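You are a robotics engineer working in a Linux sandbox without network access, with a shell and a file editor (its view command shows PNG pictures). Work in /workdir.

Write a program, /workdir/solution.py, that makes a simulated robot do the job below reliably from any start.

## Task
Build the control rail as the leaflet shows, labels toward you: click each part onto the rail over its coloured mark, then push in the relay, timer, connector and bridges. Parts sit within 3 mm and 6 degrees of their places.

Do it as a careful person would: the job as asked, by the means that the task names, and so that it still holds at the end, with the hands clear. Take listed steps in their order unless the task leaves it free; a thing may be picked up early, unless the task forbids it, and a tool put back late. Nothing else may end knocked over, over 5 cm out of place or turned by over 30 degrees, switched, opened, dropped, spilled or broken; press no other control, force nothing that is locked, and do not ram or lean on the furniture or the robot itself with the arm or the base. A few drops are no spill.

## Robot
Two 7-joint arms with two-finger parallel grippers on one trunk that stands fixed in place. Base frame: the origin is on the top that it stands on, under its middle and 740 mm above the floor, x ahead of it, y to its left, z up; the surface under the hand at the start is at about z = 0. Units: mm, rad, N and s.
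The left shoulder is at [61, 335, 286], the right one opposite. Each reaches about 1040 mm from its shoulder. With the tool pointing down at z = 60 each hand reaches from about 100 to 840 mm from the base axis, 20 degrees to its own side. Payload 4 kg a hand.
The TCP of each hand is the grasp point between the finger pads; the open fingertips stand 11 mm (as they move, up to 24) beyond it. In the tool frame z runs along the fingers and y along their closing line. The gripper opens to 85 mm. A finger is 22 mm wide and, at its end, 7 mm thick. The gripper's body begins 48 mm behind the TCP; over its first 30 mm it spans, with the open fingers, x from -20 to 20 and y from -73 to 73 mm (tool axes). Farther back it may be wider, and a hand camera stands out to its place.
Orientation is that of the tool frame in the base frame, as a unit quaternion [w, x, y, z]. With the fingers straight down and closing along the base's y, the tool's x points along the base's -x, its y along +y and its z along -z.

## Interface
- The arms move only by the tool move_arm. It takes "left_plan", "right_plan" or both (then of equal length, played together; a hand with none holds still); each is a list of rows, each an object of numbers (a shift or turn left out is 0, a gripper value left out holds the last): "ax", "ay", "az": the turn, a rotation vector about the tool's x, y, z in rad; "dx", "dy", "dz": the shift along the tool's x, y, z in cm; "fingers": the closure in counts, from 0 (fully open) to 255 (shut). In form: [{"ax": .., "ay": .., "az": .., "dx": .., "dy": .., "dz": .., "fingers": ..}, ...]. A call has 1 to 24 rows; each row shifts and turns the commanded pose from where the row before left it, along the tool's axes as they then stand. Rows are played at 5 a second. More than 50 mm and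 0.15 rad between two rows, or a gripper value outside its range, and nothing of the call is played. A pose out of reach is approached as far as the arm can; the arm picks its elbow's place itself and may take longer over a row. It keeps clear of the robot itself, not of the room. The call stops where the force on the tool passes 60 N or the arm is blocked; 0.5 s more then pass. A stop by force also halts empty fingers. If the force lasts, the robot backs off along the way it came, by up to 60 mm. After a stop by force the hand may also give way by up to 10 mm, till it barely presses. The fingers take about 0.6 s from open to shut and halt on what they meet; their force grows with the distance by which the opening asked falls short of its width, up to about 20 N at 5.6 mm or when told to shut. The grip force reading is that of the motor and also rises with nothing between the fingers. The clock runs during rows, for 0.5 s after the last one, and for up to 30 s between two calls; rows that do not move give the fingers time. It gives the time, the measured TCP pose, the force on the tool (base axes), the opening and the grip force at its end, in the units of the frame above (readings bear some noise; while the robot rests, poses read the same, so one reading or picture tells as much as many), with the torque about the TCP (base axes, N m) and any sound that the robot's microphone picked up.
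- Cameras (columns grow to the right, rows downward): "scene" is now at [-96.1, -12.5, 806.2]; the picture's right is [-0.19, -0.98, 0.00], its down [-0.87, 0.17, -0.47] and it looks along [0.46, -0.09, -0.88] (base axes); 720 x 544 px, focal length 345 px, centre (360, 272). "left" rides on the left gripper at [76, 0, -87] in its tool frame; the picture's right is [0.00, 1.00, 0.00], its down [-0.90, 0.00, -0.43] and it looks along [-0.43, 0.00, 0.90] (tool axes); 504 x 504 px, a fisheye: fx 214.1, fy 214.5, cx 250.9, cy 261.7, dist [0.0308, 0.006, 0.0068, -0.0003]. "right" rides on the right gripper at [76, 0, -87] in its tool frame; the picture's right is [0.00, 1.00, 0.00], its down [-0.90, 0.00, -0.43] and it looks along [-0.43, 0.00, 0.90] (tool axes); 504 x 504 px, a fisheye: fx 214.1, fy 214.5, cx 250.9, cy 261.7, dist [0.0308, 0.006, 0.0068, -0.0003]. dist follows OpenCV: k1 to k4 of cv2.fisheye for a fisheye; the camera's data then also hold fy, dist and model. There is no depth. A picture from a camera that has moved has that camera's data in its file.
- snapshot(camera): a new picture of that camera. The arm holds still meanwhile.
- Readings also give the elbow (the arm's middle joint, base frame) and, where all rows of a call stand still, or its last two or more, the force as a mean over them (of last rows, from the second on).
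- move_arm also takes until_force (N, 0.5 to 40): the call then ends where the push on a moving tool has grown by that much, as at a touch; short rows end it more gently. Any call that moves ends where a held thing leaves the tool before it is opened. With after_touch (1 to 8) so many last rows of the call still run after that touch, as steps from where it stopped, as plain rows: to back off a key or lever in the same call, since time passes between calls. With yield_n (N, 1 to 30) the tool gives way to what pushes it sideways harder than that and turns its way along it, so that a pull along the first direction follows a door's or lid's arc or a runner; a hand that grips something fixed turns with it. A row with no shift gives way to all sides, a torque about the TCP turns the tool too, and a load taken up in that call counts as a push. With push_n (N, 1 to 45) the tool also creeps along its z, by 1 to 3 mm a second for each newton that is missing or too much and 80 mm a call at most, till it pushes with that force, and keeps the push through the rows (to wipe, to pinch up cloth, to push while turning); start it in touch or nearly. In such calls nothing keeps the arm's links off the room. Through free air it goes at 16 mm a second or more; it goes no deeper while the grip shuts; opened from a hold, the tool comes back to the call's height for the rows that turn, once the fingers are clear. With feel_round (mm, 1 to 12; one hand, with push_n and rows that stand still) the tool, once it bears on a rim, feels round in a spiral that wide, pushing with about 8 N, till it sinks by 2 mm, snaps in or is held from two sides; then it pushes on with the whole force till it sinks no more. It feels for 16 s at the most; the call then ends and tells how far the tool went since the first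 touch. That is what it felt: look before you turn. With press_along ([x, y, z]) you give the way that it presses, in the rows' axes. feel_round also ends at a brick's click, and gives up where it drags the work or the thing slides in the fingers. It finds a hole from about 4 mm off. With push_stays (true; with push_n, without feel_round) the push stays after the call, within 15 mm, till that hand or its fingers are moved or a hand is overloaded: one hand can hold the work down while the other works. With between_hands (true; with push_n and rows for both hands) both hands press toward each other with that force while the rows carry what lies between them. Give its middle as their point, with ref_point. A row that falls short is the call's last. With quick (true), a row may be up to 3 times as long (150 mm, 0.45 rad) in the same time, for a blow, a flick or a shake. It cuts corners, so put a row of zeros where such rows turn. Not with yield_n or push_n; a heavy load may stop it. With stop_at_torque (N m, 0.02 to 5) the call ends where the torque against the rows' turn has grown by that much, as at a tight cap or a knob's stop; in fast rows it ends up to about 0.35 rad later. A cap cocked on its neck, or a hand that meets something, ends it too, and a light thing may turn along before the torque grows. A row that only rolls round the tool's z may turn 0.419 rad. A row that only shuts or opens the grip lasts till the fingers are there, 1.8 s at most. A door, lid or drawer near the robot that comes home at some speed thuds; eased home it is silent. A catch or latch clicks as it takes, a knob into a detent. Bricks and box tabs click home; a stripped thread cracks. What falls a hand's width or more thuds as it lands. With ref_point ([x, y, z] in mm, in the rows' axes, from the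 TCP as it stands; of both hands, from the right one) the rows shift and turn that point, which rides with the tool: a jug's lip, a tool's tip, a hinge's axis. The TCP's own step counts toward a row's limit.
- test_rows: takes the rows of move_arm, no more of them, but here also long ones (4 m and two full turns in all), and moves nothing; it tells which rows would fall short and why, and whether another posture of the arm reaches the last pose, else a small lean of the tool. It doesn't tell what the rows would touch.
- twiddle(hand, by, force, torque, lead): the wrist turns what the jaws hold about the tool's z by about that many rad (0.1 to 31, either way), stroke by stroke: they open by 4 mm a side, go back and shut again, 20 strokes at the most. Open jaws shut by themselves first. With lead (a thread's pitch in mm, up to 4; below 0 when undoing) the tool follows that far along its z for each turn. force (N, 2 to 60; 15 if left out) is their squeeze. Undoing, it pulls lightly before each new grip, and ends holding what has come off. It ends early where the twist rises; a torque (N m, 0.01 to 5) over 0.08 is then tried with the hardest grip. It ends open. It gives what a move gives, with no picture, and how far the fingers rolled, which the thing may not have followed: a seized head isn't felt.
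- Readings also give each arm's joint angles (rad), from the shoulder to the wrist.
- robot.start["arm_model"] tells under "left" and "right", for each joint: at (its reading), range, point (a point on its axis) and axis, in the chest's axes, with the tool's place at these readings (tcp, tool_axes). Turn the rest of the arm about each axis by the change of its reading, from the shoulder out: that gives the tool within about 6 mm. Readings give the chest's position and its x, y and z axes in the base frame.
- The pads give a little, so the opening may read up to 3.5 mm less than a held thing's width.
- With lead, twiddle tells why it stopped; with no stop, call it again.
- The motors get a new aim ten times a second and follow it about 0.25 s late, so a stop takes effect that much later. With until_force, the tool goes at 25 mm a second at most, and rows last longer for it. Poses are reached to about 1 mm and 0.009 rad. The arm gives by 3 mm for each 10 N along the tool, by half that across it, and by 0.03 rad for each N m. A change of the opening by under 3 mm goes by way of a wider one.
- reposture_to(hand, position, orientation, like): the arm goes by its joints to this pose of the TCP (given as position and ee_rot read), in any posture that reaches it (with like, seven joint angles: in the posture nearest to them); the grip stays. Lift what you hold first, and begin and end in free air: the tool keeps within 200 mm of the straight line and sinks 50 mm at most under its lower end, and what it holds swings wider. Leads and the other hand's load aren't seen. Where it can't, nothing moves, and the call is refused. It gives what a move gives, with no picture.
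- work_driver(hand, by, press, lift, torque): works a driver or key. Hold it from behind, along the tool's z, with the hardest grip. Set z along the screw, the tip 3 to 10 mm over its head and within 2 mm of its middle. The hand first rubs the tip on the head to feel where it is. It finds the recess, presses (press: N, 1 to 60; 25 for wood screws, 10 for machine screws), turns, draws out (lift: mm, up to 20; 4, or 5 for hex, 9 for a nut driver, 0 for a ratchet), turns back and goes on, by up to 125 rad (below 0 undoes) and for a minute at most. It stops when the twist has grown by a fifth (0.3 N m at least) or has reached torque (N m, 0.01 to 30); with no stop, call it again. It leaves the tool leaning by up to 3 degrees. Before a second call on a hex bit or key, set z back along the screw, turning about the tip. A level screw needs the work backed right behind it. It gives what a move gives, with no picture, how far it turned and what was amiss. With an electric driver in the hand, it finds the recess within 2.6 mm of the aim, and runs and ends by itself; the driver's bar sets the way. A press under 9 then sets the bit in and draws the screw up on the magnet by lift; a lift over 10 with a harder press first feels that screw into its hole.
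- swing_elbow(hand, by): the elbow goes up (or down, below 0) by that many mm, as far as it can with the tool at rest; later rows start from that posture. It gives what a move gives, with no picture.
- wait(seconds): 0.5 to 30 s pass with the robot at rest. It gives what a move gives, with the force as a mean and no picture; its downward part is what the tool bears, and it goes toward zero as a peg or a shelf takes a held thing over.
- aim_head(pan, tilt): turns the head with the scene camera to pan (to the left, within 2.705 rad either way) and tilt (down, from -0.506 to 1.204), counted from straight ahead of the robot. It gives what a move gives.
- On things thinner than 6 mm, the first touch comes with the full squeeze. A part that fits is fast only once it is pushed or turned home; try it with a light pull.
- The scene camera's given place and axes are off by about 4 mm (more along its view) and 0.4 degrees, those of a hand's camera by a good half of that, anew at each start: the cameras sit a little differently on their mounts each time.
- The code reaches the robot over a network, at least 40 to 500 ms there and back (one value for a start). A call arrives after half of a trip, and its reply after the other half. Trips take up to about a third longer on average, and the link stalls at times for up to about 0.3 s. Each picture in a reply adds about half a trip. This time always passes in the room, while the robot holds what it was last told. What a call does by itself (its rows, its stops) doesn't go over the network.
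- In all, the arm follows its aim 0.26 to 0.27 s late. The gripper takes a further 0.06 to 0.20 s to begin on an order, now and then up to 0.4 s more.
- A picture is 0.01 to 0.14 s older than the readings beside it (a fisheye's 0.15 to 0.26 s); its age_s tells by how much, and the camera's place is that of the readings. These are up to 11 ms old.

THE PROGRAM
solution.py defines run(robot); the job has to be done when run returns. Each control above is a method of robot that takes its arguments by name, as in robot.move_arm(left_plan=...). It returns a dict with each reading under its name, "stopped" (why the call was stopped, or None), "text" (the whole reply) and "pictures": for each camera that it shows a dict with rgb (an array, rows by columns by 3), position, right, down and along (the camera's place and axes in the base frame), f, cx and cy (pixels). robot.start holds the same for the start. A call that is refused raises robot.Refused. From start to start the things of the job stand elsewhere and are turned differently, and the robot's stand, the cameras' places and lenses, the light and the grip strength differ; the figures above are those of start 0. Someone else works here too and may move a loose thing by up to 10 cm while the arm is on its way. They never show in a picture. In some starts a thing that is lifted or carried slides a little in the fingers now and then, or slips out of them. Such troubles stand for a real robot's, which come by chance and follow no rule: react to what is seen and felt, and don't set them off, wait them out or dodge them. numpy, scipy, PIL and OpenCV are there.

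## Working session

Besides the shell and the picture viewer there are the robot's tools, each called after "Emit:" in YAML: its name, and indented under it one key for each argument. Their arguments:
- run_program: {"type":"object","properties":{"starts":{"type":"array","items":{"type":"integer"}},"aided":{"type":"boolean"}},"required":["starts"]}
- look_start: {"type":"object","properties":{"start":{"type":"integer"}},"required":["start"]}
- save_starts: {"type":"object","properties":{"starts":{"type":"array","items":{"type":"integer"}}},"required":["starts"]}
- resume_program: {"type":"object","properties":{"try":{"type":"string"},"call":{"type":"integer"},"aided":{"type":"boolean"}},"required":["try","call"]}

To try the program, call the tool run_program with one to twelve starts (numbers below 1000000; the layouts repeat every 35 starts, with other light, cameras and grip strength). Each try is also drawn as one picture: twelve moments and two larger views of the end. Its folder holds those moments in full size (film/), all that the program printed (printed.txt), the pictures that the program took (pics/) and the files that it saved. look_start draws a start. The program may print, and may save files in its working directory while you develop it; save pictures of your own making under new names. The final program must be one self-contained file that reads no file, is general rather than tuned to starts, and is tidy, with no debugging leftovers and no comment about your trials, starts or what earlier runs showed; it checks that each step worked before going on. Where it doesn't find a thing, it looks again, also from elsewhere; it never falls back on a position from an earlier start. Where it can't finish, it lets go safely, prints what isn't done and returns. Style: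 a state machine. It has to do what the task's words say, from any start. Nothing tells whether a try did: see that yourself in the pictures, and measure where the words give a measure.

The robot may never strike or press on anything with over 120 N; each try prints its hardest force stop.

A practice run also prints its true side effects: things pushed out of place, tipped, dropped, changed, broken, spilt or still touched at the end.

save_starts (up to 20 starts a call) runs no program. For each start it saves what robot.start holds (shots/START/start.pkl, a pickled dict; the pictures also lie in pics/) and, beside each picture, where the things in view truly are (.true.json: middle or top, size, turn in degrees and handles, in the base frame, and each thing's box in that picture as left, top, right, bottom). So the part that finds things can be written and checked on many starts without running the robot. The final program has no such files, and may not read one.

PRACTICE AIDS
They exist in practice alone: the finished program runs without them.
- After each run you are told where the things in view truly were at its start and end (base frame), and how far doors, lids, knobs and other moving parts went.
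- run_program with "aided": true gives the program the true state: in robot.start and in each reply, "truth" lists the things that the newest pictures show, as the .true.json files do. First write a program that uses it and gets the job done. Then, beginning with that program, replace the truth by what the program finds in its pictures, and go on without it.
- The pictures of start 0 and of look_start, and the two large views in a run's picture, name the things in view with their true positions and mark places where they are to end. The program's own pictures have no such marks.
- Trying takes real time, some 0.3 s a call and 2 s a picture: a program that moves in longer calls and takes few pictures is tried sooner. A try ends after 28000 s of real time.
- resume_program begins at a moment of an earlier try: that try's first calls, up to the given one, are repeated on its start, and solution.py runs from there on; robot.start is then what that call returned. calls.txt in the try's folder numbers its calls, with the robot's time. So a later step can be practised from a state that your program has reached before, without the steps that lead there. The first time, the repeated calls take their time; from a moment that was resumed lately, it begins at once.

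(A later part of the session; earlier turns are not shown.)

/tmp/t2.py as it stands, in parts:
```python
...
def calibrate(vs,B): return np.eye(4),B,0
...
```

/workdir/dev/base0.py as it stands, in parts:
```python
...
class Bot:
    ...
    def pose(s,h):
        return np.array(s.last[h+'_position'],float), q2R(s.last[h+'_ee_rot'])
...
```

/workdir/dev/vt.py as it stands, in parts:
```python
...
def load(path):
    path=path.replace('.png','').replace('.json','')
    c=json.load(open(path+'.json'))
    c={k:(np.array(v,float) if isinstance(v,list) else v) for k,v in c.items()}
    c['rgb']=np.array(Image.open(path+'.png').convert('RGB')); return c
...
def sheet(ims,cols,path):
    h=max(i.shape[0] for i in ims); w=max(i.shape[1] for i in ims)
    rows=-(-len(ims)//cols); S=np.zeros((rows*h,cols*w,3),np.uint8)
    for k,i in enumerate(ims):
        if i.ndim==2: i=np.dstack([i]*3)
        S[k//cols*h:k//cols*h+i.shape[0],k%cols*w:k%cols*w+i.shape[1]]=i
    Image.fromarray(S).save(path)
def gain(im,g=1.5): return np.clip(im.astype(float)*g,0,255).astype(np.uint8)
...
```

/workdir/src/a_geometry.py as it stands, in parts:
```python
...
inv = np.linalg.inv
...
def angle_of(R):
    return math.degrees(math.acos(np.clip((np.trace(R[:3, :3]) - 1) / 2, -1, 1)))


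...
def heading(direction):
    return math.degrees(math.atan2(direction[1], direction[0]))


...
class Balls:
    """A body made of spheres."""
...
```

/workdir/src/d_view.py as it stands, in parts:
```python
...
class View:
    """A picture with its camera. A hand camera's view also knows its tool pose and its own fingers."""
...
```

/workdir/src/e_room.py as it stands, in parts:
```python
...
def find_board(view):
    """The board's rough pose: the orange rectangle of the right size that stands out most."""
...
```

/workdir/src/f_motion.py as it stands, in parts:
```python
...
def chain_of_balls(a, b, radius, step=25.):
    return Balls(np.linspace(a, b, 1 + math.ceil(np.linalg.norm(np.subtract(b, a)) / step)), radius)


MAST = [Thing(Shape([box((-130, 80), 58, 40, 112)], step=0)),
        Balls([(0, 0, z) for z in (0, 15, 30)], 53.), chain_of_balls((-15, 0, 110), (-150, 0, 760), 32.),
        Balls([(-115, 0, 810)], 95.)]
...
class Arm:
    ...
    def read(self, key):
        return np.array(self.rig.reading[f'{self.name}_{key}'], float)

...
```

View /workdir/runs/009_start2/film.png

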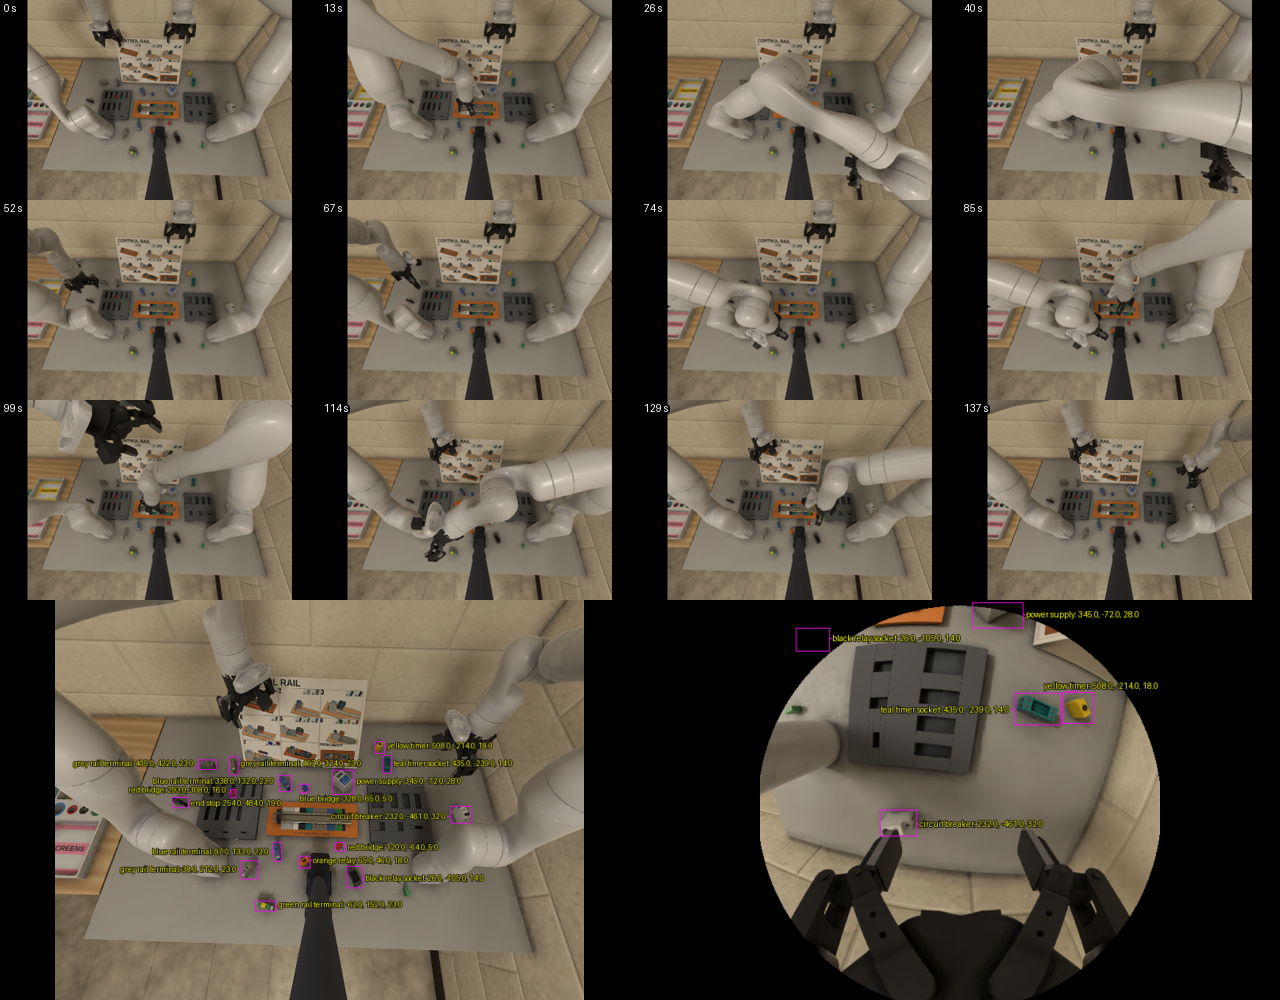

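Emit:
run_program:
  starts: [5,10,21,23,26,27,31,3,8,13,19,22]
  aided: true

```text
start 5: the program ran to its end; ended at 143 s after 78 calls; force stops 0; side effects: none; picture: runs/010_start5/film.png
truly, at the start (base frame, mm): red bridge middle [317.0, 238.0, 5.0], turned -176.0 degrees; red bridge middle [409.0, 83.0, 16.0], turned 0.0 degrees; blue bridge middle [278.0, 265.0, 5.0], turned 144.0 degrees; power supply middle [526.0, -570.0, 28.0], turned -143.0 degrees; circuit breaker middle [368.0, -626.0, 32.0], turned 10.0 degrees; black relay socket middle [148.0, -291.0, 14.0], turned 51.0 degrees; teal timer socket middle [291.0, -606.0, 14.0], turned 86.0 degrees; grey rail terminal middle [138.0, 227.0, 23.0], turned -100.0 degrees; grey rail terminal middle [141.0, -104.0, 23.0], turned 79.0 degrees; grey rail terminal middle [403.0, 296.0, 23.0], turned 9.0 degrees; grey rail terminal middle [128.0, 10.0, 23.0], turned 67.0 degrees; blue rail terminal middle [99.0, 142.0, 23.0], turned 67.0 degrees; blue rail terminal middle [542.0, 126.0, 23.0], turned 152.0 degrees; green rail terminal middle [456.0, -24.0, 23.0], turned -36.0 degrees; green rail terminal middle [160.0, 78.0, 23.0], turned 32.0 degrees; end stop middle [408.0, 46.0, 23.0], turned -90.0 degrees
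truly, at the end (base frame, mm): red bridge middle [317.0, 238.0, 5.0], turned -176.0 degrees; red bridge middle [409.0, 83.0, 16.0], turned 0.0 degrees; blue bridge middle [278.0, 265.0, 5.0], turned 144.0 degrees; power supply middle [526.0, -570.0, 28.0], turned -143.0 degrees; circuit breaker middle [368.0, -626.0, 32.0], turned 10.0 degrees; black relay socket middle [148.0, -291.0, 14.0], turned 51.0 degrees; teal timer socket middle [291.0, -606.0, 14.0], turned 86.0 degrees; grey rail terminal middle [138.0, 227.0, 23.0], turned -100.0 degrees; grey rail terminal middle [141.0, -104.0, 23.0], turned 79.0 degrees; grey rail terminal middle [403.0, 296.0, 23.0], turned 9.0 degrees; grey rail terminal middle [128.0, 10.0, 23.0], turned 67.0 degrees; blue rail terminal middle [99.0, 142.0, 23.0], turned 67.0 degrees; blue rail terminal middle [542.0, 126.0, 23.0], turned 152.0 degrees; green rail terminal middle [456.0, -24.0, 23.0], turned -36.0 degrees; green rail terminal middle [160.0, 78.0, 23.0], turned 32.0 degrees; end stop middle [408.0, 46.0, 23.0], turned -90.0 degrees
left mount [ 0.53 -0.14 -4.69] 0.18 [ 310.34 -175.34] -0.33 0.82
18 views; seen [  1   6 106 521]
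right mount [0.56 0.04 1.97] 0.12 [ 309.23 -175.13] 0.02 0.81
time 142.4 cpu 4.5142604980000005

start 10: the program ran to its end; ended at 149 s after 76 calls; force stops 0; side effects: none; picture: runs/010_start10/film.png
truly, at the start (base frame, mm): red bridge middle [193.0, 169.0, 5.0], turned -39.0 degrees; red bridge middle [311.0, 253.0, 16.0], turned -180.0 degrees; blue bridge middle [99.0, 222.0, 5.0], turned -110.0 degrees; power supply middle [402.0, -281.0, 32.0], turned -92.0 degrees; circuit breaker middle [150.0, -260.0, 32.0], turned 157.0 degrees; black relay socket middle [491.0, -369.0, 11.0], turned -177.0 degrees; teal timer socket middle [345.0, -555.0, 14.0], turned 6.0 degrees; grey rail terminal middle [439.0, -38.0, 23.0], turned -175.0 degrees; grey rail terminal middle [368.0, 376.0, 23.0], turned -118.0 degrees; grey rail terminal middle [79.0, 123.0, 23.0], turned 4.0 degrees; grey rail terminal middle [141.0, 43.0, 23.0], turned -118.0 degrees; blue rail terminal middle [209.0, 357.0, 23.0], turned -67.0 degrees; blue rail terminal middle [583.0, 225.0, 23.0], turned 31.0 degrees; green rail terminal middle [225.0, -30.0, 23.0], turned -3.0 degrees; green rail terminal middle [280.0, 356.0, 23.0], turned -59.0 degrees; end stop middle [501.0, 270.0, 19.0], turned -36.0 degrees
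truly, at the end (base frame, mm): red bridge middle [193.0, 169.0, 5.0], turned -39.0 degrees; red bridge middle [311.0, 253.0, 16.0], turned -180.0 degrees; blue bridge middle [99.0, 222.0, 5.0], turned -110.0 degrees; power supply middle [402.0, -281.0, 32.0], turned -92.0 degrees; circuit breaker middle [150.0, -260.0, 32.0], turned 157.0 degrees; black relay socket middle [491.0, -369.0, 11.0], turned -177.0 degrees; teal timer socket middle [345.0, -555.0, 14.0], turned 6.0 degrees; grey rail terminal middle [439.0, -38.0, 23.0], turned -175.0 degrees; grey rail terminal middle [368.0, 376.0, 23.0], turned -118.0 degrees; grey rail terminal middle [79.0, 123.0, 23.0], turned 4.0 degrees; grey rail terminal middle [141.0, 43.0, 23.0], turned -118.0 degrees; blue rail terminal middle [209.0, 357.0, 23.0], turned -67.0 degrees; blue rail terminal middle [583.0, 225.0, 23.0], turned 31.0 degrees; green rail terminal middle [225.0, -30.0, 23.0], turned -3.0 degrees; green rail terminal middle [280.0, 356.0, 23.0], turned -59.0 degrees; end stop middle [501.0, 270.0, 19.0], turned -36.0 degrees
left mount [ 1.17 -0.15 -4.75] 0.18 [310.09 -75.27] 0.04 0.76
17 views; seen [  1   3 138 473]
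right mount [ 0.61  0.   -1.02] 0.47 [309.54 -74.61] -0.02 0.80
time 148.2 cpu 5.144089869

start 21: the program ran to its end; ended at 130 s after 74 calls; force stops 0; side effects: none; picture: runs/010_start21/film.png
truly, at the start (base frame, mm): red bridge middle [393.0, 391.0, 16.0], turned -180.0 degrees; red bridge middle [433.0, 156.0, 5.0], turned -129.0 degrees; blue bridge middle [242.0, 460.0, 5.0], turned -102.0 degrees; power supply middle [422.0, -66.0, 28.0], turned 76.0 degrees; circuit breaker middle [146.0, -268.0, 32.0], turned 136.0 degrees; black relay socket middle [161.0, -356.0, 14.0], turned -93.0 degrees; teal timer socket middle [385.0, -292.0, 18.0], turned -90.0 degrees; grey rail terminal middle [544.0, 277.0, 23.0], turned 100.0 degrees; grey rail terminal middle [159.0, 384.0, 23.0], turned 47.0 degrees; grey rail terminal middle [73.0, 141.0, 23.0], turned 34.0 degrees; grey rail terminal middle [321.0, 487.0, 23.0], turned 42.0 degrees; blue rail terminal middle [404.0, 93.0, 23.0], turned -174.0 degrees; blue rail terminal middle [139.0, 67.0, 23.0], turned -30.0 degrees; green rail terminal middle [590.0, 399.0, 23.0], turned -98.0 degrees; green rail terminal middle [422.0, 442.0, 23.0], turned 61.0 degrees; end stop middle [566.0, 318.0, 19.0], turned -87.0 degrees
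truly, at the end (base frame, mm): red bridge middle [393.0, 391.0, 16.0], turned -180.0 degrees; red bridge middle [433.0, 156.0, 5.0], turned -129.0 degrees; blue bridge middle [242.0, 460.0, 5.0], turned -102.0 degrees; power supply middle [422.0, -66.0, 28.0], turned 76.0 degrees; circuit breaker middle [146.0, -268.0, 32.0], turned 136.0 degrees; black relay socket middle [161.0, -356.0, 14.0], turned -93.0 degrees; teal timer socket middle [385.0, -292.0, 18.0], turned -90.0 degrees; grey rail terminal middle [544.0, 277.0, 23.0], turned 100.0 degrees; grey rail terminal middle [159.0, 384.0, 23.0], turned 47.0 degrees; grey rail terminal middle [73.0, 141.0, 23.0], turned 34.0 degrees; grey rail terminal middle [321.0, 487.0, 23.0], turned 42.0 degrees; blue rail terminal middle [404.0, 93.0, 23.0], turned -174.0 degrees; blue rail terminal middle [139.0, 67.0, 23.0], turned -30.0 degrees; green rail terminal middle [590.0, 399.0, 23.0], turned -98.0 degrees; green rail terminal middle [422.0, 442.0, 23.0], turned 61.0 degrees; end stop middle [566.0, 318.0, 19.0], turned -87.0 degrees
left mount [ 2.74 -0.29  2.64] 0.19 [309.48  25.64] 0.25 0.81
17 views; seen [ 11   9 133 472]
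right mount [-0.55  1.31  1.12] 0.10 [310.55  25.65] -0.01 0.82
time 129.8 cpu 4.428852260999999

start 23: the program ran to its end; ended at 134 s after 74 calls; force stops 0; side effects: none; picture: runs/010_start23/film.png
truly, at the start (base frame, mm): red bridge middle [312.0, 10.0, 12.0], turned 11.0 degrees; red bridge middle [424.0, -175.0, 5.0], turned 42.0 degrees; blue bridge middle [119.0, -141.0, 5.0], turned 66.0 degrees; power supply middle [110.0, -485.0, 28.0], turned 171.0 degrees; circuit breaker middle [523.0, -484.0, 32.0], turned -121.0 degrees; black relay socket middle [169.0, -428.0, 14.0], turned -177.0 degrees; teal timer socket middle [415.0, -284.0, 14.0], turned 24.0 degrees; grey rail terminal middle [359.0, 325.0, 23.0], turned 114.0 degrees; grey rail terminal middle [391.0, 6.0, 23.0], turned 103.0 degrees; grey rail terminal middle [75.0, 73.0, 23.0], turned 24.0 degrees; grey rail terminal middle [192.0, 128.0, 23.0], turned 23.0 degrees; blue rail terminal middle [102.0, 215.0, 23.0], turned 101.0 degrees; blue rail terminal middle [133.0, -58.0, 23.0], turned -166.0 degrees; green rail terminal middle [185.0, 251.0, 23.0], turned -135.0 degrees; green rail terminal middle [191.0, -104.0, 23.0], turned 96.0 degrees; end stop middle [544.0, 81.0, 19.0], turned -41.0 degrees
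truly, at the end (base frame, mm): red bridge middle [312.0, 10.0, 12.0], turned 11.0 degrees; red bridge middle [424.0, -175.0, 5.0], turned 42.0 degrees; blue bridge middle [119.0, -141.0, 5.0], turned 66.0 degrees; power supply middle [110.0, -485.0, 28.0], turned 171.0 degrees; circuit breaker middle [523.0, -484.0, 32.0], turned -121.0 degrees; black relay socket middle [169.0, -428.0, 14.0], turned -177.0 degrees; teal timer socket middle [415.0, -284.0, 14.0], turned 24.0 degrees; grey rail terminal middle [359.0, 325.0, 23.0], turned 114.0 degrees; grey rail terminal middle [391.0, 6.0, 23.0], turned 103.0 degrees; grey rail terminal middle [75.0, 73.0, 23.0], turned 24.0 degrees; grey rail terminal middle [192.0, 128.0, 23.0], turned 23.0 degrees; blue rail terminal middle [102.0, 215.0, 23.0], turned 101.0 degrees; blue rail terminal middle [133.0, -58.0, 23.0], turned -166.0 degrees; green rail terminal middle [185.0, 251.0, 23.0], turned -135.0 degrees; green rail terminal middle [191.0, -104.0, 23.0], turned 96.0 degrees; end stop middle [544.0, 81.0, 19.0], turned -41.0 degrees
left mount [-0.71  0.88 -1.98] 0.43 [ 310.79 -175.07] -0.09 0.76
18 views; seen [  7   3  90 527]
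right mount [ 0.95  3.17 -0.88] 0.26 [ 309.83 -175.68] 0.24 0.81
time 134.0 cpu 3.979355323

start 26: the program ran to its end; ended at 138 s after 74 calls; force stops 0; side effects: none; picture: runs/010_start26/film.png
truly, at the start (base frame, mm): red bridge middle [462.0, 77.0, 5.0], turned 82.0 degrees; red bridge middle [396.0, -54.0, 5.0], turned -113.0 degrees; blue bridge middle [444.0, 15.0, 5.0], turned -148.0 degrees; power supply middle [433.0, -517.0, 28.0], turned 157.0 degrees; circuit breaker middle [133.0, -254.0, 32.0], turned 6.0 degrees; black relay socket middle [421.0, -226.0, 14.0], turned 143.0 degrees; teal timer socket middle [357.0, -542.0, 14.0], turned -56.0 degrees; grey rail terminal middle [322.0, 352.0, 6.0], turned -81.0 degrees; grey rail terminal middle [524.0, 336.0, 23.0], turned 23.0 degrees; grey rail terminal middle [408.0, 182.0, 27.0], turned -90.0 degrees; grey rail terminal middle [454.0, -57.0, 23.0], turned 119.0 degrees; blue rail terminal middle [408.0, 254.0, 27.0], turned -90.0 degrees; blue rail terminal middle [525.0, 244.0, 23.0], turned 174.0 degrees; green rail terminal middle [168.0, 250.0, 23.0], turned -79.0 degrees; green rail terminal middle [61.0, 139.0, 23.0], turned -117.0 degrees; end stop middle [572.0, 294.0, 19.0], turned -20.0 degrees
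truly, at the end (base frame, mm): red bridge middle [462.0, 77.0, 5.0], turned 82.0 degrees; red bridge middle [396.0, -54.0, 5.0], turned -113.0 degrees; blue bridge middle [444.0, 15.0, 5.0], turned -148.0 degrees; power supply middle [433.0, -517.0, 28.0], turned 157.0 degrees; circuit breaker middle [133.0, -254.0, 32.0], turned 6.0 degrees; black relay socket middle [421.0, -226.0, 14.0], turned 143.0 degrees; teal timer socket middle [357.0, -542.0, 14.0], turned -56.0 degrees; grey rail terminal middle [322.0, 352.0, 6.0], turned -81.0 degrees; grey rail terminal middle [524.0, 336.0, 23.0], turned 23.0 degrees; grey rail terminal middle [408.0, 182.0, 27.0], turned -90.0 degrees; grey rail terminal middle [454.0, -57.0, 23.0], turned 119.0 degrees; blue rail terminal middle [408.0, 254.0, 27.0], turned -90.0 degrees; blue rail terminal middle [525.0, 244.0, 23.0], turned 174.0 degrees; green rail terminal middle [168.0, 250.0, 23.0], turned -79.0 degrees; green rail terminal middle [61.0, 139.0, 23.0], turned -117.0 degrees; end stop middle [572.0, 294.0, 19.0], turned -20.0 degrees
left mount [1.48 0.48 2.38] 0.34 [309.26 -74.69] 0.07 0.79
16 views; seen [  1   6 189 434]
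right mount [ 4.14 -3.56 -2.74] 0.30 [310.2  -74.28] 0.20 0.80
time 138.0 cpu 5.02124185

start 27: the program ran to its end; ended at 161 s after 77 calls; force stops 0; side effects: none; picture: runs/010_start27/film.png
truly, at the start (base frame, mm): red bridge middle [195.0, 375.0, 5.0], turned 134.0 degrees; red bridge middle [397.0, 289.0, 16.0], turned 180.0 degrees; blue bridge middle [227.0, 7.0, 5.0], turned -97.0 degrees; power supply middle [426.0, -131.0, 28.0], turned 119.0 degrees; circuit breaker middle [270.0, -572.0, 32.0], turned 134.0 degrees; black relay socket middle [165.0, -274.0, 14.0], turned 54.0 degrees; teal timer socket middle [221.0, -479.0, 14.0], turned 89.0 degrees; grey rail terminal middle [69.0, 226.0, 23.0], turned 23.0 degrees; grey rail terminal middle [209.0, 152.0, 23.0], turned -135.0 degrees; grey rail terminal middle [511.0, 210.0, 23.0], turned 105.0 degrees; grey rail terminal middle [521.0, 286.0, 23.0], turned 79.0 degrees; blue rail terminal middle [435.0, 56.0, 23.0], turned 64.0 degrees; blue rail terminal middle [331.0, 409.0, 23.0], turned 172.0 degrees; green rail terminal middle [408.0, 218.0, 27.0], turned -90.0 degrees; green rail terminal middle [131.0, 51.0, 23.0], turned 174.0 degrees; end stop middle [410.0, 404.0, 19.0], turned -17.0 degrees
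truly, at the end (base frame, mm): red bridge middle [195.0, 375.0, 5.0], turned 134.0 degrees; red bridge middle [397.0, 289.0, 16.0], turned 180.0 degrees; blue bridge middle [227.0, 7.0, 5.0], turned -97.0 degrees; power supply middle [426.0, -131.0, 28.0], turned 119.0 degrees; circuit breaker middle [270.0, -572.0, 32.0], turned 134.0 degrees; black relay socket middle [165.0, -274.0, 14.0], turned 54.0 degrees; teal timer socket middle [221.0, -479.0, 14.0], turned 89.0 degrees; grey rail terminal middle [69.0, 226.0, 23.0], turned 23.0 degrees; grey rail terminal middle [209.0, 152.0, 23.0], turned -135.0 degrees; grey rail terminal middle [511.0, 210.0, 23.0], turned 105.0 degrees; grey rail terminal middle [521.0, 286.0, 23.0], turned 79.0 degrees; blue rail terminal middle [435.0, 56.0, 23.0], turned 64.0 degrees; blue rail terminal middle [331.0, 409.0, 23.0], turned 172.0 degrees; green rail terminal middle [408.0, 218.0, 27.0], turned -90.0 degrees; green rail terminal middle [131.0, 51.0, 23.0], turned 174.0 degrees; end stop middle [410.0, 404.0, 19.0], turned -17.0 degrees
left mount [ 0.08  0.51 -2.79] 0.12 [310.15 -75.31] 0.04 0.77
18 views; seen [  2   4 122 497]
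right mount [1.52 1.28 4.03] 0.35 [309.85 -74.57] 0.15 0.74
time 160.1 cpu 4.488505549999999

start 31: the program ran to its end; ended at 134 s after 73 calls; force stops 0; side effects: none; picture: runs/010_start31/film.png
truly, at the start (base frame, mm): red bridge middle [159.0, 181.0, 5.0], turned -70.0 degrees; red bridge middle [467.0, 310.0, 5.0], turned 175.0 degrees; blue bridge middle [413.0, 405.0, 16.0], turned 0.0 degrees; power supply middle [434.0, 19.0, 28.0], turned 96.0 degrees; circuit breaker middle [125.0, -190.0, 32.0], turned 112.0 degrees; black relay socket middle [271.0, -366.0, 14.0], turned 106.0 degrees; teal timer socket middle [505.0, -314.0, 11.0], turned -22.0 degrees; grey rail terminal middle [214.0, 525.0, 23.0], turned -67.0 degrees; grey rail terminal middle [90.0, 220.0, 23.0], turned -15.0 degrees; grey rail terminal middle [502.0, 510.0, 23.0], turned 27.0 degrees; grey rail terminal middle [421.0, 215.0, 23.0], turned -132.0 degrees; blue rail terminal middle [205.0, 389.0, 23.0], turned 171.0 degrees; blue rail terminal middle [180.0, 301.0, 23.0], turned -18.0 degrees; green rail terminal middle [343.0, 520.0, 23.0], turned -105.0 degrees; green rail terminal middle [414.0, 151.0, 23.0], turned 24.0 degrees; end stop middle [153.0, 77.0, 19.0], turned 78.0 degrees
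truly, at the end (base frame, mm): red bridge middle [159.0, 181.0, 5.0], turned -70.0 degrees; red bridge middle [467.0, 310.0, 5.0], turned 175.0 degrees; blue bridge middle [413.0, 405.0, 16.0], turned 0.0 degrees; power supply middle [434.0, 19.0, 28.0], turned 96.0 degrees; circuit breaker middle [125.0, -190.0, 32.0], turned 112.0 degrees; black relay socket middle [271.0, -366.0, 14.0], turned 106.0 degrees; grey rail terminal middle [214.0, 525.0, 23.0], turned -67.0 degrees; grey rail terminal middle [90.0, 220.0, 23.0], turned -15.0 degrees; grey rail terminal middle [502.0, 510.0, 23.0], turned 27.0 degrees; grey rail terminal middle [421.0, 215.0, 23.0], turned -132.0 degrees; blue rail terminal middle [205.0, 389.0, 23.0], turned 171.0 degrees; blue rail terminal middle [180.0, 301.0, 23.0], turned -18.0 degrees; green rail terminal middle [343.0, 520.0, 23.0], turned -105.0 degrees; green rail terminal middle [414.0, 151.0, 23.0], turned 24.0 degrees; end stop middle [153.0, 77.0, 19.0], turned 78.0 degrees; yellow timer middle [153.0, -54.0, 18.0], turned 96.0 degrees
left mount [-0.69  0.25  1.53] 0.37 [312.2  73.8] -0.01 0.62
17 views; seen [  9   7 209 425]
right mount [0.03 0.22 2.02] 0.19 [310.43  75.78] -0.10 0.79
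SETBACK reposture_to was refused: it found no way there; nothing moved
time 133.9 cpu 4.3904592529999995

start 3: the program ran to its end; ended at 164 s after 79 calls; force stops 0; side effects: none; picture: runs/010_start3/film.png
truly, at the start (base frame, mm): red bridge middle [242.0, 394.0, 5.0], turned -15.0 degrees; red bridge middle [87.0, 254.0, 5.0], turned -1.0 degrees; blue bridge middle [268.0, 103.0, 5.0], turned 173.0 degrees; power supply middle [569.0, -335.0, 28.0], turned -16.0 degrees; circuit breaker middle [428.0, -183.0, 32.0], turned 129.0 degrees; black relay socket middle [432.0, -98.0, 14.0], turned -113.0 degrees; teal timer socket middle [410.0, -543.0, 14.0], turned -98.0 degrees; grey rail terminal middle [465.0, 343.0, 23.0], turned 102.0 degrees; grey rail terminal middle [382.0, 425.0, 23.0], turned -84.0 degrees; grey rail terminal middle [408.0, 182.0, 27.0], turned -90.0 degrees; grey rail terminal middle [568.0, 213.0, 23.0], turned 9.0 degrees; blue rail terminal middle [484.0, 240.0, 23.0], turned 86.0 degrees; blue rail terminal middle [439.0, 52.0, 23.0], turned -137.0 degrees; green rail terminal middle [88.0, 35.0, 23.0], turned -147.0 degrees; green rail terminal middle [188.0, 49.0, 23.0], turned -166.0 degrees; end stop middle [185.0, 124.0, 19.0], turned -35.0 degrees
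truly, at the end (base frame, mm): red bridge middle [242.0, 394.0, 5.0], turned -15.0 degrees; red bridge middle [87.0, 254.0, 5.0], turned -1.0 degrees; blue bridge middle [268.0, 103.0, 5.0], turned 173.0 degrees; power supply middle [569.0, -335.0, 28.0], turned -16.0 degrees; circuit breaker middle [428.0, -183.0, 32.0], turned 129.0 degrees; black relay socket middle [432.0, -98.0, 14.0], turned -113.0 degrees; teal timer socket middle [410.0, -543.0, 14.0], turned -98.0 degrees; grey rail terminal middle [465.0, 343.0, 23.0], turned 102.0 degrees; grey rail terminal middle [382.0, 425.0, 23.0], turned -84.0 degrees; grey rail terminal middle [408.0, 182.0, 27.0], turned -90.0 degrees; grey rail terminal middle [568.0, 213.0, 23.0], turned 9.0 degrees; blue rail terminal middle [484.0, 240.0, 23.0], turned 86.0 degrees; blue rail terminal middle [439.0, 52.0, 23.0], turned -137.0 degrees; green rail terminal middle [88.0, 35.0, 23.0], turned -147.0 degrees; green rail terminal middle [188.0, 49.0, 23.0], turned -166.0 degrees; end stop middle [185.0, 124.0, 19.0], turned -35.0 degrees
left mount [-3.82 -0.05 -2.2 ] 0.44 [312.03 -76.35] -0.23 0.64
19 views; seen [ 11   3 112 523]
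SETBACK the left arm finds no way to [-184.  192.  195.]
right mount [ 0.69  0.69 -3.07] 0.13 [310.49 -74.87] -0.04 0.78
time 163.1 cpu 6.940254369000001

start 8: the program ran to its end; ended at 129 s after 79 calls; force stops 0; side effects: none; picture: runs/010_start8/film.png
truly, at the start (base frame, mm): red bridge middle [177.0, 49.0, 5.0], turned -85.0 degrees; red bridge middle [477.0, 70.0, 5.0], turned 169.0 degrees; blue bridge middle [339.0, 281.0, 5.0], turned 106.0 degrees; power supply middle [415.0, -305.0, 28.0], turned -175.0 degrees; circuit breaker middle [369.0, -607.0, 32.0], turned 166.0 degrees; black relay socket middle [454.0, -594.0, 14.0], turned -81.0 degrees; teal timer socket middle [390.0, -488.0, 18.0], turned -91.0 degrees; grey rail terminal middle [206.0, 294.0, 23.0], turned 160.0 degrees; grey rail terminal middle [119.0, 75.0, 23.0], turned 76.0 degrees; grey rail terminal middle [442.0, 291.0, 23.0], turned -87.0 degrees; grey rail terminal middle [544.0, 126.0, 23.0], turned 105.0 degrees; blue rail terminal middle [412.0, -135.0, 23.0], turned 161.0 degrees; blue rail terminal middle [114.0, 207.0, 23.0], turned 103.0 degrees; green rail terminal middle [127.0, -75.0, 23.0], turned 2.0 degrees; green rail terminal middle [453.0, -32.0, 23.0], turned -69.0 degrees; end stop middle [257.0, 272.0, 19.0], turned -50.0 degrees
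truly, at the end (base frame, mm): red bridge middle [177.0, 49.0, 5.0], turned -85.0 degrees; red bridge middle [477.0, 70.0, 5.0], turned 169.0 degrees; blue bridge middle [339.0, 281.0, 5.0], turned 106.0 degrees; power supply middle [415.0, -305.0, 28.0], turned -175.0 degrees; circuit breaker middle [369.0, -607.0, 32.0], turned 166.0 degrees; black relay socket middle [454.0, -594.0, 14.0], turned -81.0 degrees; teal timer socket middle [390.0, -488.0, 18.0], turned -91.0 degrees; grey rail terminal middle [206.0, 294.0, 23.0], turned 160.0 degrees; grey rail terminal middle [119.0, 75.0, 23.0], turned 76.0 degrees; grey rail terminal middle [442.0, 291.0, 23.0], turned -87.0 degrees; grey rail terminal middle [544.0, 126.0, 23.0], turned 105.0 degrees; blue rail terminal middle [412.0, -135.0, 23.0], turned 161.0 degrees; blue rail terminal middle [114.0, 207.0, 23.0], turned 103.0 degrees; green rail terminal middle [127.0, -75.0, 23.0], turned 2.0 degrees; green rail terminal middle [453.0, -32.0, 23.0], turned -69.0 degrees; end stop middle [257.0, 272.0, 19.0], turned -50.0 degrees
left mount [0.59 2.42 4.32] 0.31 [ 309.22 -174.6 ] -0.02 0.81
18 views; seen [ 13   6  93 544]
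right mount [ 1.06 -1.23 -3.97] 0.19 [ 309.9  -173.92] 0.11 0.81
time 129.0 cpu 4.5777982129999994

start 13: the program ran to its end; ended at 130 s after 78 calls; force stops 0; side effects: none; picture: runs/010_start13/film.png
truly, at the start (base frame, mm): red bridge middle [111.0, -22.0, 5.0], turned 171.0 degrees; red bridge middle [151.0, 29.0, 5.0], turned -123.0 degrees; blue bridge middle [195.0, 158.0, 5.0], turned 55.0 degrees; power supply middle [428.0, -72.0, 28.0], turned 76.0 degrees; circuit breaker middle [100.0, -191.0, 32.0], turned -126.0 degrees; black relay socket middle [505.0, -468.0, 14.0], turned 123.0 degrees; teal timer socket middle [481.0, -399.0, 14.0], turned -36.0 degrees; grey rail terminal middle [408.0, 290.0, 27.0], turned -90.0 degrees; grey rail terminal middle [148.0, 218.0, 23.0], turned -89.0 degrees; grey rail terminal middle [174.0, 367.0, 23.0], turned -20.0 degrees; grey rail terminal middle [345.0, 358.0, 23.0], turned -135.0 degrees; blue rail terminal middle [428.0, 51.0, 23.0], turned 125.0 degrees; blue rail terminal middle [601.0, 242.0, 23.0], turned -105.0 degrees; green rail terminal middle [132.0, 285.0, 23.0], turned 0.0 degrees; green rail terminal middle [495.0, 238.0, 23.0], turned 152.0 degrees; end stop middle [209.0, 86.0, 19.0], turned -95.0 degrees
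truly, at the end (base frame, mm): red bridge middle [111.0, -22.0, 5.0], turned 171.0 degrees; red bridge middle [151.0, 29.0, 5.0], turned -123.0 degrees; blue bridge middle [195.0, 158.0, 5.0], turned 55.0 degrees; power supply middle [428.0, -72.0, 28.0], turned 76.0 degrees; circuit breaker middle [100.0, -191.0, 32.0], turned -126.0 degrees; black relay socket middle [505.0, -468.0, 14.0], turned 123.0 degrees; teal timer socket middle [481.0, -399.0, 14.0], turned -36.0 degrees; grey rail terminal middle [408.0, 290.0, 27.0], turned -90.0 degrees; grey rail terminal middle [148.0, 218.0, 23.0], turned -89.0 degrees; grey rail terminal middle [174.0, 367.0, 23.0], turned -20.0 degrees; grey rail terminal middle [345.0, 358.0, 23.0], turned -135.0 degrees; blue rail terminal middle [428.0, 51.0, 23.0], turned 125.0 degrees; blue rail terminal middle [601.0, 242.0, 23.0], turned -105.0 degrees; green rail terminal middle [132.0, 285.0, 23.0], turned 0.0 degrees; green rail terminal middle [495.0, 238.0, 23.0], turned 152.0 degrees; end stop middle [209.0, 86.0, 19.0], turned -95.0 degrees
left mount [ 0.08  1.75 -1.56] 0.37 [310.63 -74.51] -0.15 0.81
17 views; seen [  4   5 131 482]
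right mount [1.25 0.06 2.61] 0.31 [310.04 -75.52] 0.07 0.80
time 129.6 cpu 4.691584721

start 19: the program ran to its end; ended at 124 s after 72 calls; force stops 0; side effects: none; picture: runs/010_start19/film.png
truly, at the start (base frame, mm): red bridge middle [197.0, -138.0, 5.0], turned 145.0 degrees; red bridge middle [215.0, -76.0, 5.0], turned -93.0 degrees; blue bridge middle [92.0, 170.0, 5.0], turned -127.0 degrees; power supply middle [479.0, -428.0, 28.0], turned 114.0 degrees; circuit breaker middle [464.0, -500.0, 32.0], turned -18.0 degrees; black relay socket middle [385.0, -450.0, 18.0], turned -90.0 degrees; teal timer socket middle [148.0, -307.0, 14.0], turned -154.0 degrees; grey rail terminal middle [456.0, 251.0, 23.0], turned -97.0 degrees; grey rail terminal middle [55.0, 99.0, 23.0], turned -138.0 degrees; grey rail terminal middle [145.0, 68.0, 23.0], turned -34.0 degrees; grey rail terminal middle [358.0, 331.0, 23.0], turned 59.0 degrees; blue rail terminal middle [134.0, -62.0, 23.0], turned 6.0 degrees; blue rail terminal middle [322.0, 190.0, 27.0], turned -90.0 degrees; green rail terminal middle [491.0, 133.0, 23.0], turned -14.0 degrees; green rail terminal middle [437.0, -62.0, 23.0], turned 127.0 degrees; end stop middle [168.0, -50.0, 19.0], turned -5.0 degrees
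truly, at the end (base frame, mm): red bridge middle [197.0, -138.0, 5.0], turned 145.0 degrees; red bridge middle [215.0, -76.0, 5.0], turned -93.0 degrees; blue bridge middle [92.0, 170.0, 5.0], turned -127.0 degrees; power supply middle [479.0, -428.0, 28.0], turned 114.0 degrees; circuit breaker middle [464.0, -500.0, 32.0], turned -18.0 degrees; black relay socket middle [385.0, -450.0, 18.0], turned -90.0 degrees; teal timer socket middle [148.0, -307.0, 14.0], turned -154.0 degrees; grey rail terminal middle [456.0, 251.0, 23.0], turned -97.0 degrees; grey rail terminal middle [55.0, 99.0, 23.0], turned -138.0 degrees; grey rail terminal middle [145.0, 68.0, 23.0], turned -34.0 degrees; grey rail terminal middle [358.0, 331.0, 23.0], turned 59.0 degrees; blue rail terminal middle [134.0, -62.0, 23.0], turned 6.0 degrees; blue rail terminal middle [322.0, 190.0, 27.0], turned -90.0 degrees; green rail terminal middle [491.0, 133.0, 23.0], turned -14.0 degrees; green rail terminal middle [437.0, -62.0, 23.0], turned 127.0 degrees; end stop middle [168.0, -50.0, 19.0], turned -5.0 degrees
left mount [-1.03  2.64 -2.81] 0.17 [ 310.34 -175.21] 0.09 0.80
17 views; seen [ 12   8 100 510]
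right mount [-0.38 -0.7  -2.17] 0.19 [ 309.32 -175.29] -0.28 0.79
time 123.7 cpu 4.70247434

start 22: the program ran to its end; ended at 147 s after 69 calls; force stops 0; side effects: none; picture: runs/010_start22/film.png
truly, at the start (base frame, mm): red bridge middle [215.0, -72.0, 5.0], turned -101.0 degrees; red bridge middle [239.0, 296.0, 5.0], turned -62.0 degrees; blue bridge middle [279.0, 253.0, 5.0], turned -81.0 degrees; power supply middle [393.0, -426.0, 32.0], turned -85.0 degrees; circuit breaker middle [222.0, -364.0, 32.0], turned -24.0 degrees; black relay socket middle [121.0, -468.0, 14.0], turned -36.0 degrees; teal timer socket middle [437.0, -221.0, 14.0], turned -78.0 degrees; grey rail terminal middle [539.0, 51.0, 23.0], turned 119.0 degrees; grey rail terminal middle [216.0, -8.0, 23.0], turned -172.0 degrees; grey rail terminal middle [158.0, -109.0, 23.0], turned 26.0 degrees; grey rail terminal middle [429.0, -158.0, 23.0], turned -161.0 degrees; blue rail terminal middle [73.0, 163.0, 23.0], turned 46.0 degrees; blue rail terminal middle [373.0, 326.0, 23.0], turned 150.0 degrees; green rail terminal middle [74.0, -69.0, 23.0], turned -117.0 degrees; green rail terminal middle [155.0, -198.0, 23.0], turned -26.0 degrees; end stop middle [396.0, 276.0, 19.0], turned 89.0 degrees
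truly, at the end (base frame, mm): red bridge middle [215.0, -72.0, 5.0], turned -101.0 degrees; red bridge middle [239.0, 296.0, 5.0], turned -62.0 degrees; blue bridge middle [279.0, 253.0, 5.0], turned -81.0 degrees; power supply middle [393.0, -426.0, 32.0], turned -85.0 degrees; circuit breaker middle [222.0, -364.0, 32.0], turned -24.0 degrees; black relay socket middle [121.0, -468.0, 14.0], turned -36.0 degrees; teal timer socket middle [437.0, -221.0, 14.0], turned -78.0 degrees; grey rail terminal middle [539.0, 51.0, 23.0], turned 119.0 degrees; grey rail terminal middle [216.0, -8.0, 23.0], turned -172.0 degrees; grey rail terminal middle [158.0, -109.0, 23.0], turned 26.0 degrees; grey rail terminal middle [429.0, -158.0, 23.0], turned -161.0 degrees; blue rail terminal middle [73.0, 163.0, 23.0], turned 46.0 degrees; blue rail terminal middle [373.0, 326.0, 23.0], turned 150.0 degrees; green rail terminal middle [74.0, -69.0, 23.0], turned -117.0 degrees; green rail terminal middle [155.0, -198.0, 23.0], turned -26.0 degrees; end stop middle [396.0, 276.0, 19.0], turned 89.0 degrees
left mount [ 0.67  0.51 -5.25] 0.41 [ 309.51 -174.37] 0.11 0.81
16 views; seen [  1   7 145 463]
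right mount [ 0.85  0.69 -1.99] 0.17 [ 310.36 -174.96] -0.34 0.80
time 146.3 cpu 4.003892029999999
```

```bash
cd /workdir; mkdir -p data; for d in runs/009_start* runs/010_start*; do s=${d##*start}; mkdir -p data/$s; cp $d/*.pkl $d/log.txt data/$s/; done; ls data; cat >> dev/dv.py <<'E'
def mkview(c,mount=None):
    g=c['given']; p=dict(rgb=c['rgb'],position=g[:3,3],right=g[:3,0],down=g[:3,1],along=g[:3,2],f=c['focal'][0],fy=c['focal'][1],cx=c['centre'][0],cy=c['centre'][1],dist=c['lens'],model='fisheye')
    cols=[chain_of_balls((60,y,0),(60,y,285.7),51.,18.) for y in (330,-330)]
    v=View(p,inv(g)@c['pose'] if mount is None else mount,c['tool'],c['gap'],MAST+cols+[Balls(c['other'],c['other_r'])]); v.name=c['arm']; v.truth=c.get('truth'); v.c=c; return v
def dataset(s):
    d='/workdir/data/%s/'%s; V=[mkview(pickle.load(open(f,'rb'))) for f in sorted(glob.glob(d+'v*.pkl'))]
    room=pickle.load(open(d+'room.pkl','rb')); T={}
    for v in V:
        for t in v.truth or []: T.setdefault((t['name'],tuple(np.round(np.array(t['centre'])/3))),t)
    return V,room,list(T.values())
LAY=sorted(int(x) for x in os.listdir('/workdir/data'))
E
cat > /tmp/t3.py <<'E'
exec(open('/workdir/dev/dv.py').read())
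import collections
for s in LAY:
    V,room,T=dataset(s); print(s,len(V),len(T),[(t['name'],t['centre'],t['yaw'],t['tilt']) for t in T if (t['tilt'] not in (0,) and 'bridge' not in t['name']) or ('bridge' in t['name'] and t['tilt']!=90) or t['name'] in ('green connector','orange relay','yellow timer') and t['foot_top_z'][0]>0])
print(collections.Counter(t['name'] for t in T)); print(T[-1])
E
python3 /tmp/t3.py
```

```text
0
10
13
19
2
21
22
23
26
27
3
30
31
5
8
0 23 16 []
2 20 18 [('red bridge', [293.0, 308.0, 16.0], -180.0, 33)]
3 24 16 []
5 24 16 [('red bridge', [409.0, 83.0, 16.0], 0.0, 33)]
8 24 16 []
10 23 16 [('red bridge', [311.0, 253.0, 16.0], -180.0, 33), ('black relay socket', [491.0, -369.0, 11.0], -177.0, 90)]
13 23 16 []
19 23 16 []
21 23 16 [('red bridge', [393.0, 391.0, 16.0], -180.0, 33)]
22 22 16 []
23 24 16 [('red bridge', [312.0, 10.0, 12.0], 11.0, 131)]
26 22 16 [('grey rail terminal', [322.0, 352.0, 6.0], -81.0, 90)]
27 24 16 [('red bridge', [397.0, 289.0, 16.0], 180.0, 33)]
30 23 16 [('grey rail terminal', [382.0, 334.0, 6.0], 131.0, 90)]
31 22 16 [('blue bridge', [413.0, 405.0, 16.0], 0.0, 33), ('teal timer socket', [505.0, -314.0, 11.0], -22.0, 90)]
Counter({'grey rail terminal': 4, 'red bridge': 2, 'blue rail terminal': 2, 'green rail terminal': 2, 'blue bridge': 1, 'power supply': 1, 'circuit breaker': 1, 'black relay socket': 1, 'teal timer socket': 1, 'end stop': 1})
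{'name': 'end stop', 'centre': [153.0, 77.0, 19.0], 'size': [10.0, 46.0, 38.0], 'yaw': 78.0, 'tilt': 0, 'foot_top_z': [0.0, 38.0]}
```

```bash
cd /workdir; cat > /tmp/t4.py <<'E'
exec(open('/workdir/dev/dv.py').read())
V,room,T=dataset(10)
sheet([gain(v.rgb[:400],1.3) for v in V[3:9]+V[-3:]],3,'/workdir/v/a.png')
E
python3 /tmp/t4.py
```

```text
(no output)
```

View /workdir/v/a.png

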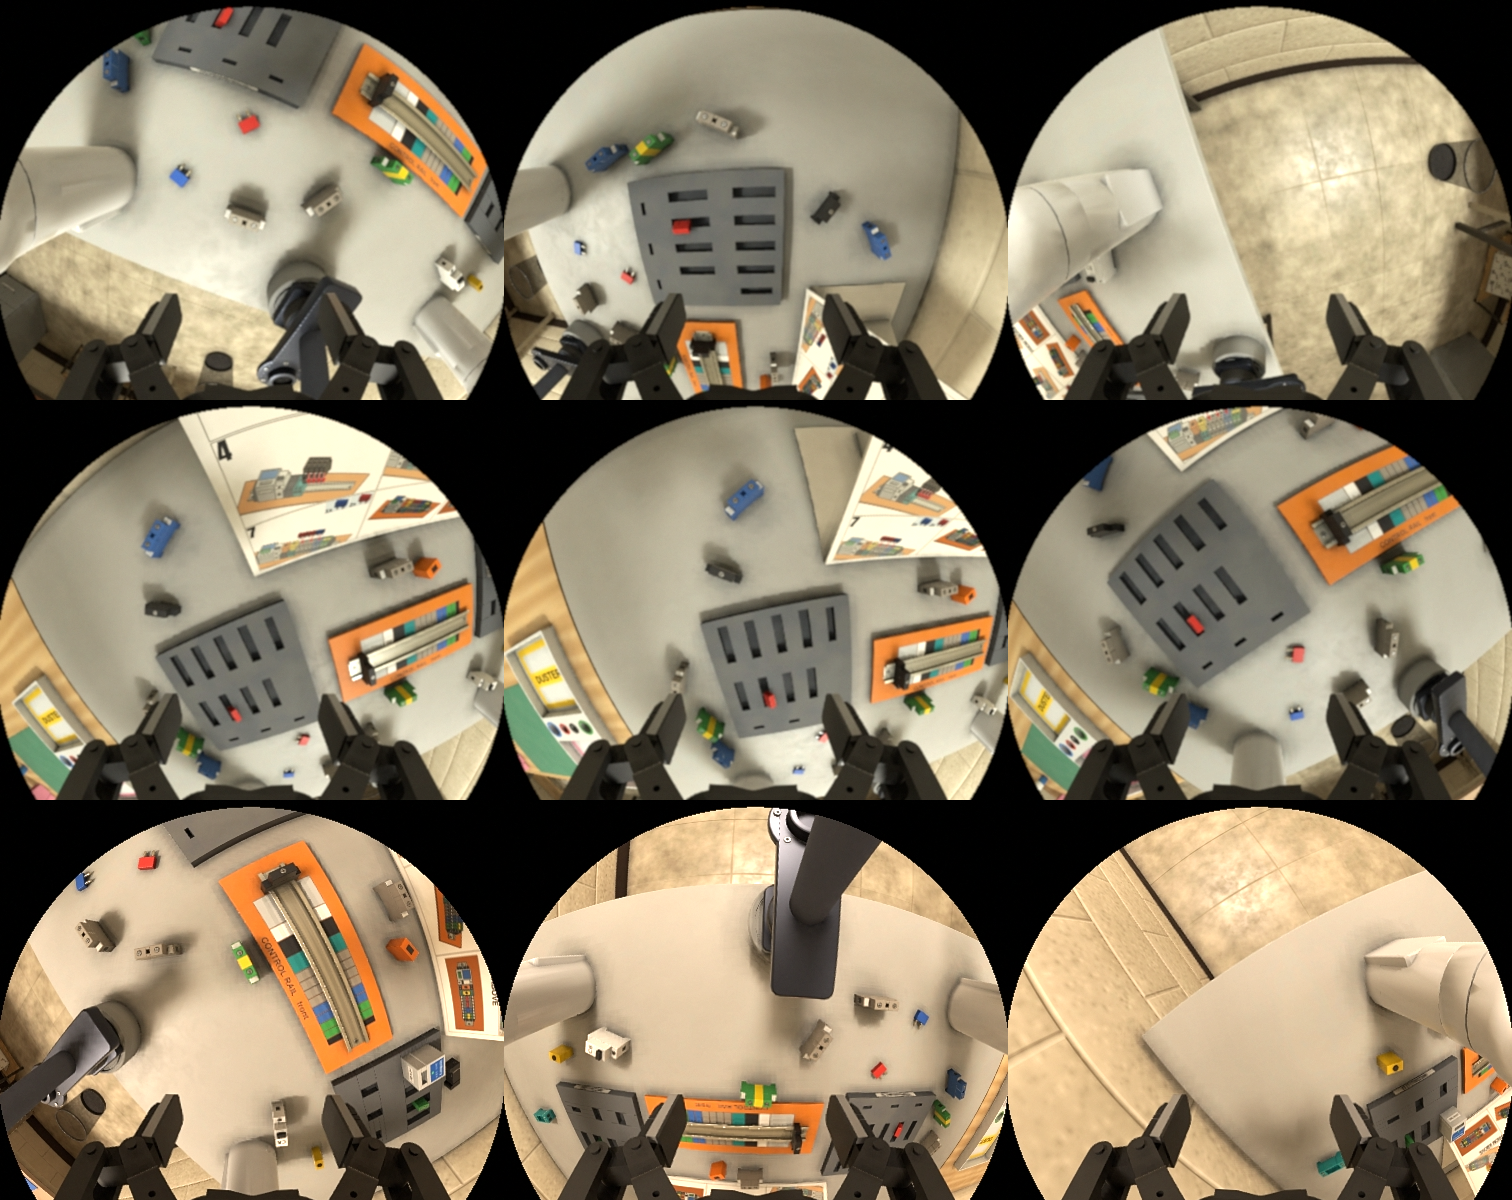

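```bash
cd /workdir; cat > /tmp/t5.py <<'E'
exec(open('/workdir/dev/dv.py').read())
for s in LAY:
    V,room,T=dataset(s); out=[]
    for a in ('left','right'):
        vs=[v for v in V if v.name==a][:3]
        for v in vs: v.pose=v.given
        t=time.time(); Bs=[find_board(v) for v in vs]; t1=time.time()-t
        B=pose(np.mean([b[:3,3] for b in Bs],0),Bs[1][:3,:3])
        m,B2,q=calibrate(vs,B); m3,B3,q3=calibrate(vs,B2)
        ey=(B2[1,3]+25+25)%50-25
        out.append('%s %s %.2f | %.2f %.2f %.2f q %.2f | d %.2f'%(np.ptp([b[:2,3] for b in Bs],axis=0),m[:3,3],angle_of(m),(B2[0,3]+15)%50-25,ey,heading(B2[:3,1]),q,abs(m3-m)[:3,3].max()))
        room['mount_'+a]=m3; room['board_'+a]=B3
    print(s,*out,sep='   ')
    pickle.dump(room,open('/workdir/data/%d/room.pkl'%s,'wb'))
    for f in sorted(glob.glob('/workdir/data/%d/v*.pkl'%s)):
        c=pickle.load(open(f,'rb')); c['pose']=c['given']@room['mount_'+c['arm']]; pickle.dump(c,open(f,'wb'))
print(t1)
E
python3 /tmp/t5.py
```

```text
0   [3. 3.] [ 1.4  -2.19 -4.6 ] 0.35 | 0.80 0.18 0.02 q 0.79 | d 0.01   [0. 3.] [ 0.35 -0.87  0.18] 0.19 | 0.06 -0.30 0.39 q 0.77 | d 0.01
2   [6. 3.] [-0.86  3.03  0.09] 0.34 | 0.37 0.02 -0.11 q 0.77 | d 0.01   [15.  6.] [-0.84  5.31  5.23] 0.32 | -0.36 -0.15 -0.02 q 0.79 | d 0.00
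3   [9. 6.] [-3.05  3.38 -0.68] 0.26 | -0.43 0.98 -0.09 q 0.80 | d 0.01   [0. 3.] [ 0.68  0.7  -3.07] 0.13 | 0.50 0.14 -0.04 q 0.78 | d 0.00
5   [0. 0.] [ 0.52 -0.17 -4.7 ] 0.17 | 0.34 -0.34 -0.29 q 0.82 | d 0.01   [0. 3.] [0.57 0.04 1.97] 0.11 | -0.77 -0.13 0.01 q 0.81 | d 0.00
8   [3. 3.] [0.71 2.41 4.31] 0.31 | -0.80 0.43 -0.28 q 0.82 | d 0.00   [3. 3.] [ 1.07 -1.23 -3.96] 0.18 | -0.10 1.08 0.10 q 0.81 | d 0.00
10   [6. 0.] [ 1.16 -0.15 -4.75] 0.18 | 0.09 -0.28 0.04 q 0.76 | d 0.01   [3. 3.] [ 0.61  0.   -1.02] 0.47 | -0.46 0.39 -0.03 q 0.80 | d 0.01
13   [3. 3.] [ 0.08  1.73 -1.57] 0.37 | 0.63 0.48 -0.16 q 0.81 | d 0.01   [6. 3.] [1.26 0.06 2.6 ] 0.31 | 0.04 -0.52 0.06 q 0.80 | d 0.01
19   [6. 3.] [-1.13  2.65 -2.81] 0.19 | 0.33 -0.20 0.26 q 0.80 | d 0.00   [3. 3.] [-0.37 -0.7  -2.18] 0.19 | -0.68 -0.29 -0.28 q 0.79 | d 0.00
21   [6. 3.] [ 2.73 -0.3   2.64] 0.20 | -0.52 0.64 0.25 q 0.81 | d 0.00   [0. 3.] [-0.55  1.3   1.12] 0.10 | 0.55 0.65 -0.01 q 0.82 | d 0.00
22   [3. 3.] [ 0.68  0.51 -5.25] 0.40 | -0.49 0.62 0.10 q 0.81 | d 0.01   [0. 0.] [ 0.86  0.69 -1.99] 0.17 | 0.36 0.04 -0.36 q 0.80 | d 0.00
23   [3. 3.] [-0.72  0.9  -1.97] 0.42 | 0.79 -0.07 -0.09 q 0.76 | d 0.00   [6. 9.] [ 0.95  3.18 -0.88] 0.26 | -0.17 -0.67 0.25 q 0.81 | d 0.01
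26   [3. 3.] [1.48 0.48 2.39] 0.34 | -0.74 0.31 0.08 q 0.79 | d 0.00   [ 6. 12.] [ 4.14 -3.54 -2.73] 0.31 | 0.20 0.72 0.21 q 0.80 | d 0.01
27   [0. 3.] [ 0.08  0.5  -2.79] 0.12 | 0.15 -0.31 0.04 q 0.77 | d 0.00   [6. 6.] [1.5  1.27 4.03] 0.35 | -0.15 0.43 0.16 q 0.74 | d 0.01
30   [3. 6.] [1.36 2.19 1.1 ] 0.51 | -0.30 0.46 -0.20 q 0.77 | d 0.02   [3. 0.] [-1.25  1.21 -5.42] 0.17 | 0.52 0.00 0.03 q 0.79 | d 0.01
31   [6. 6.] [-0.92  4.04  3.13] 0.15 | -0.19 0.89 0.37 q 0.77 | d 0.01   [0. 0.] [0.03 0.23 2.02] 0.20 | 0.43 0.78 -0.11 q 0.79 | d 0.01
2.1740126609802246
```

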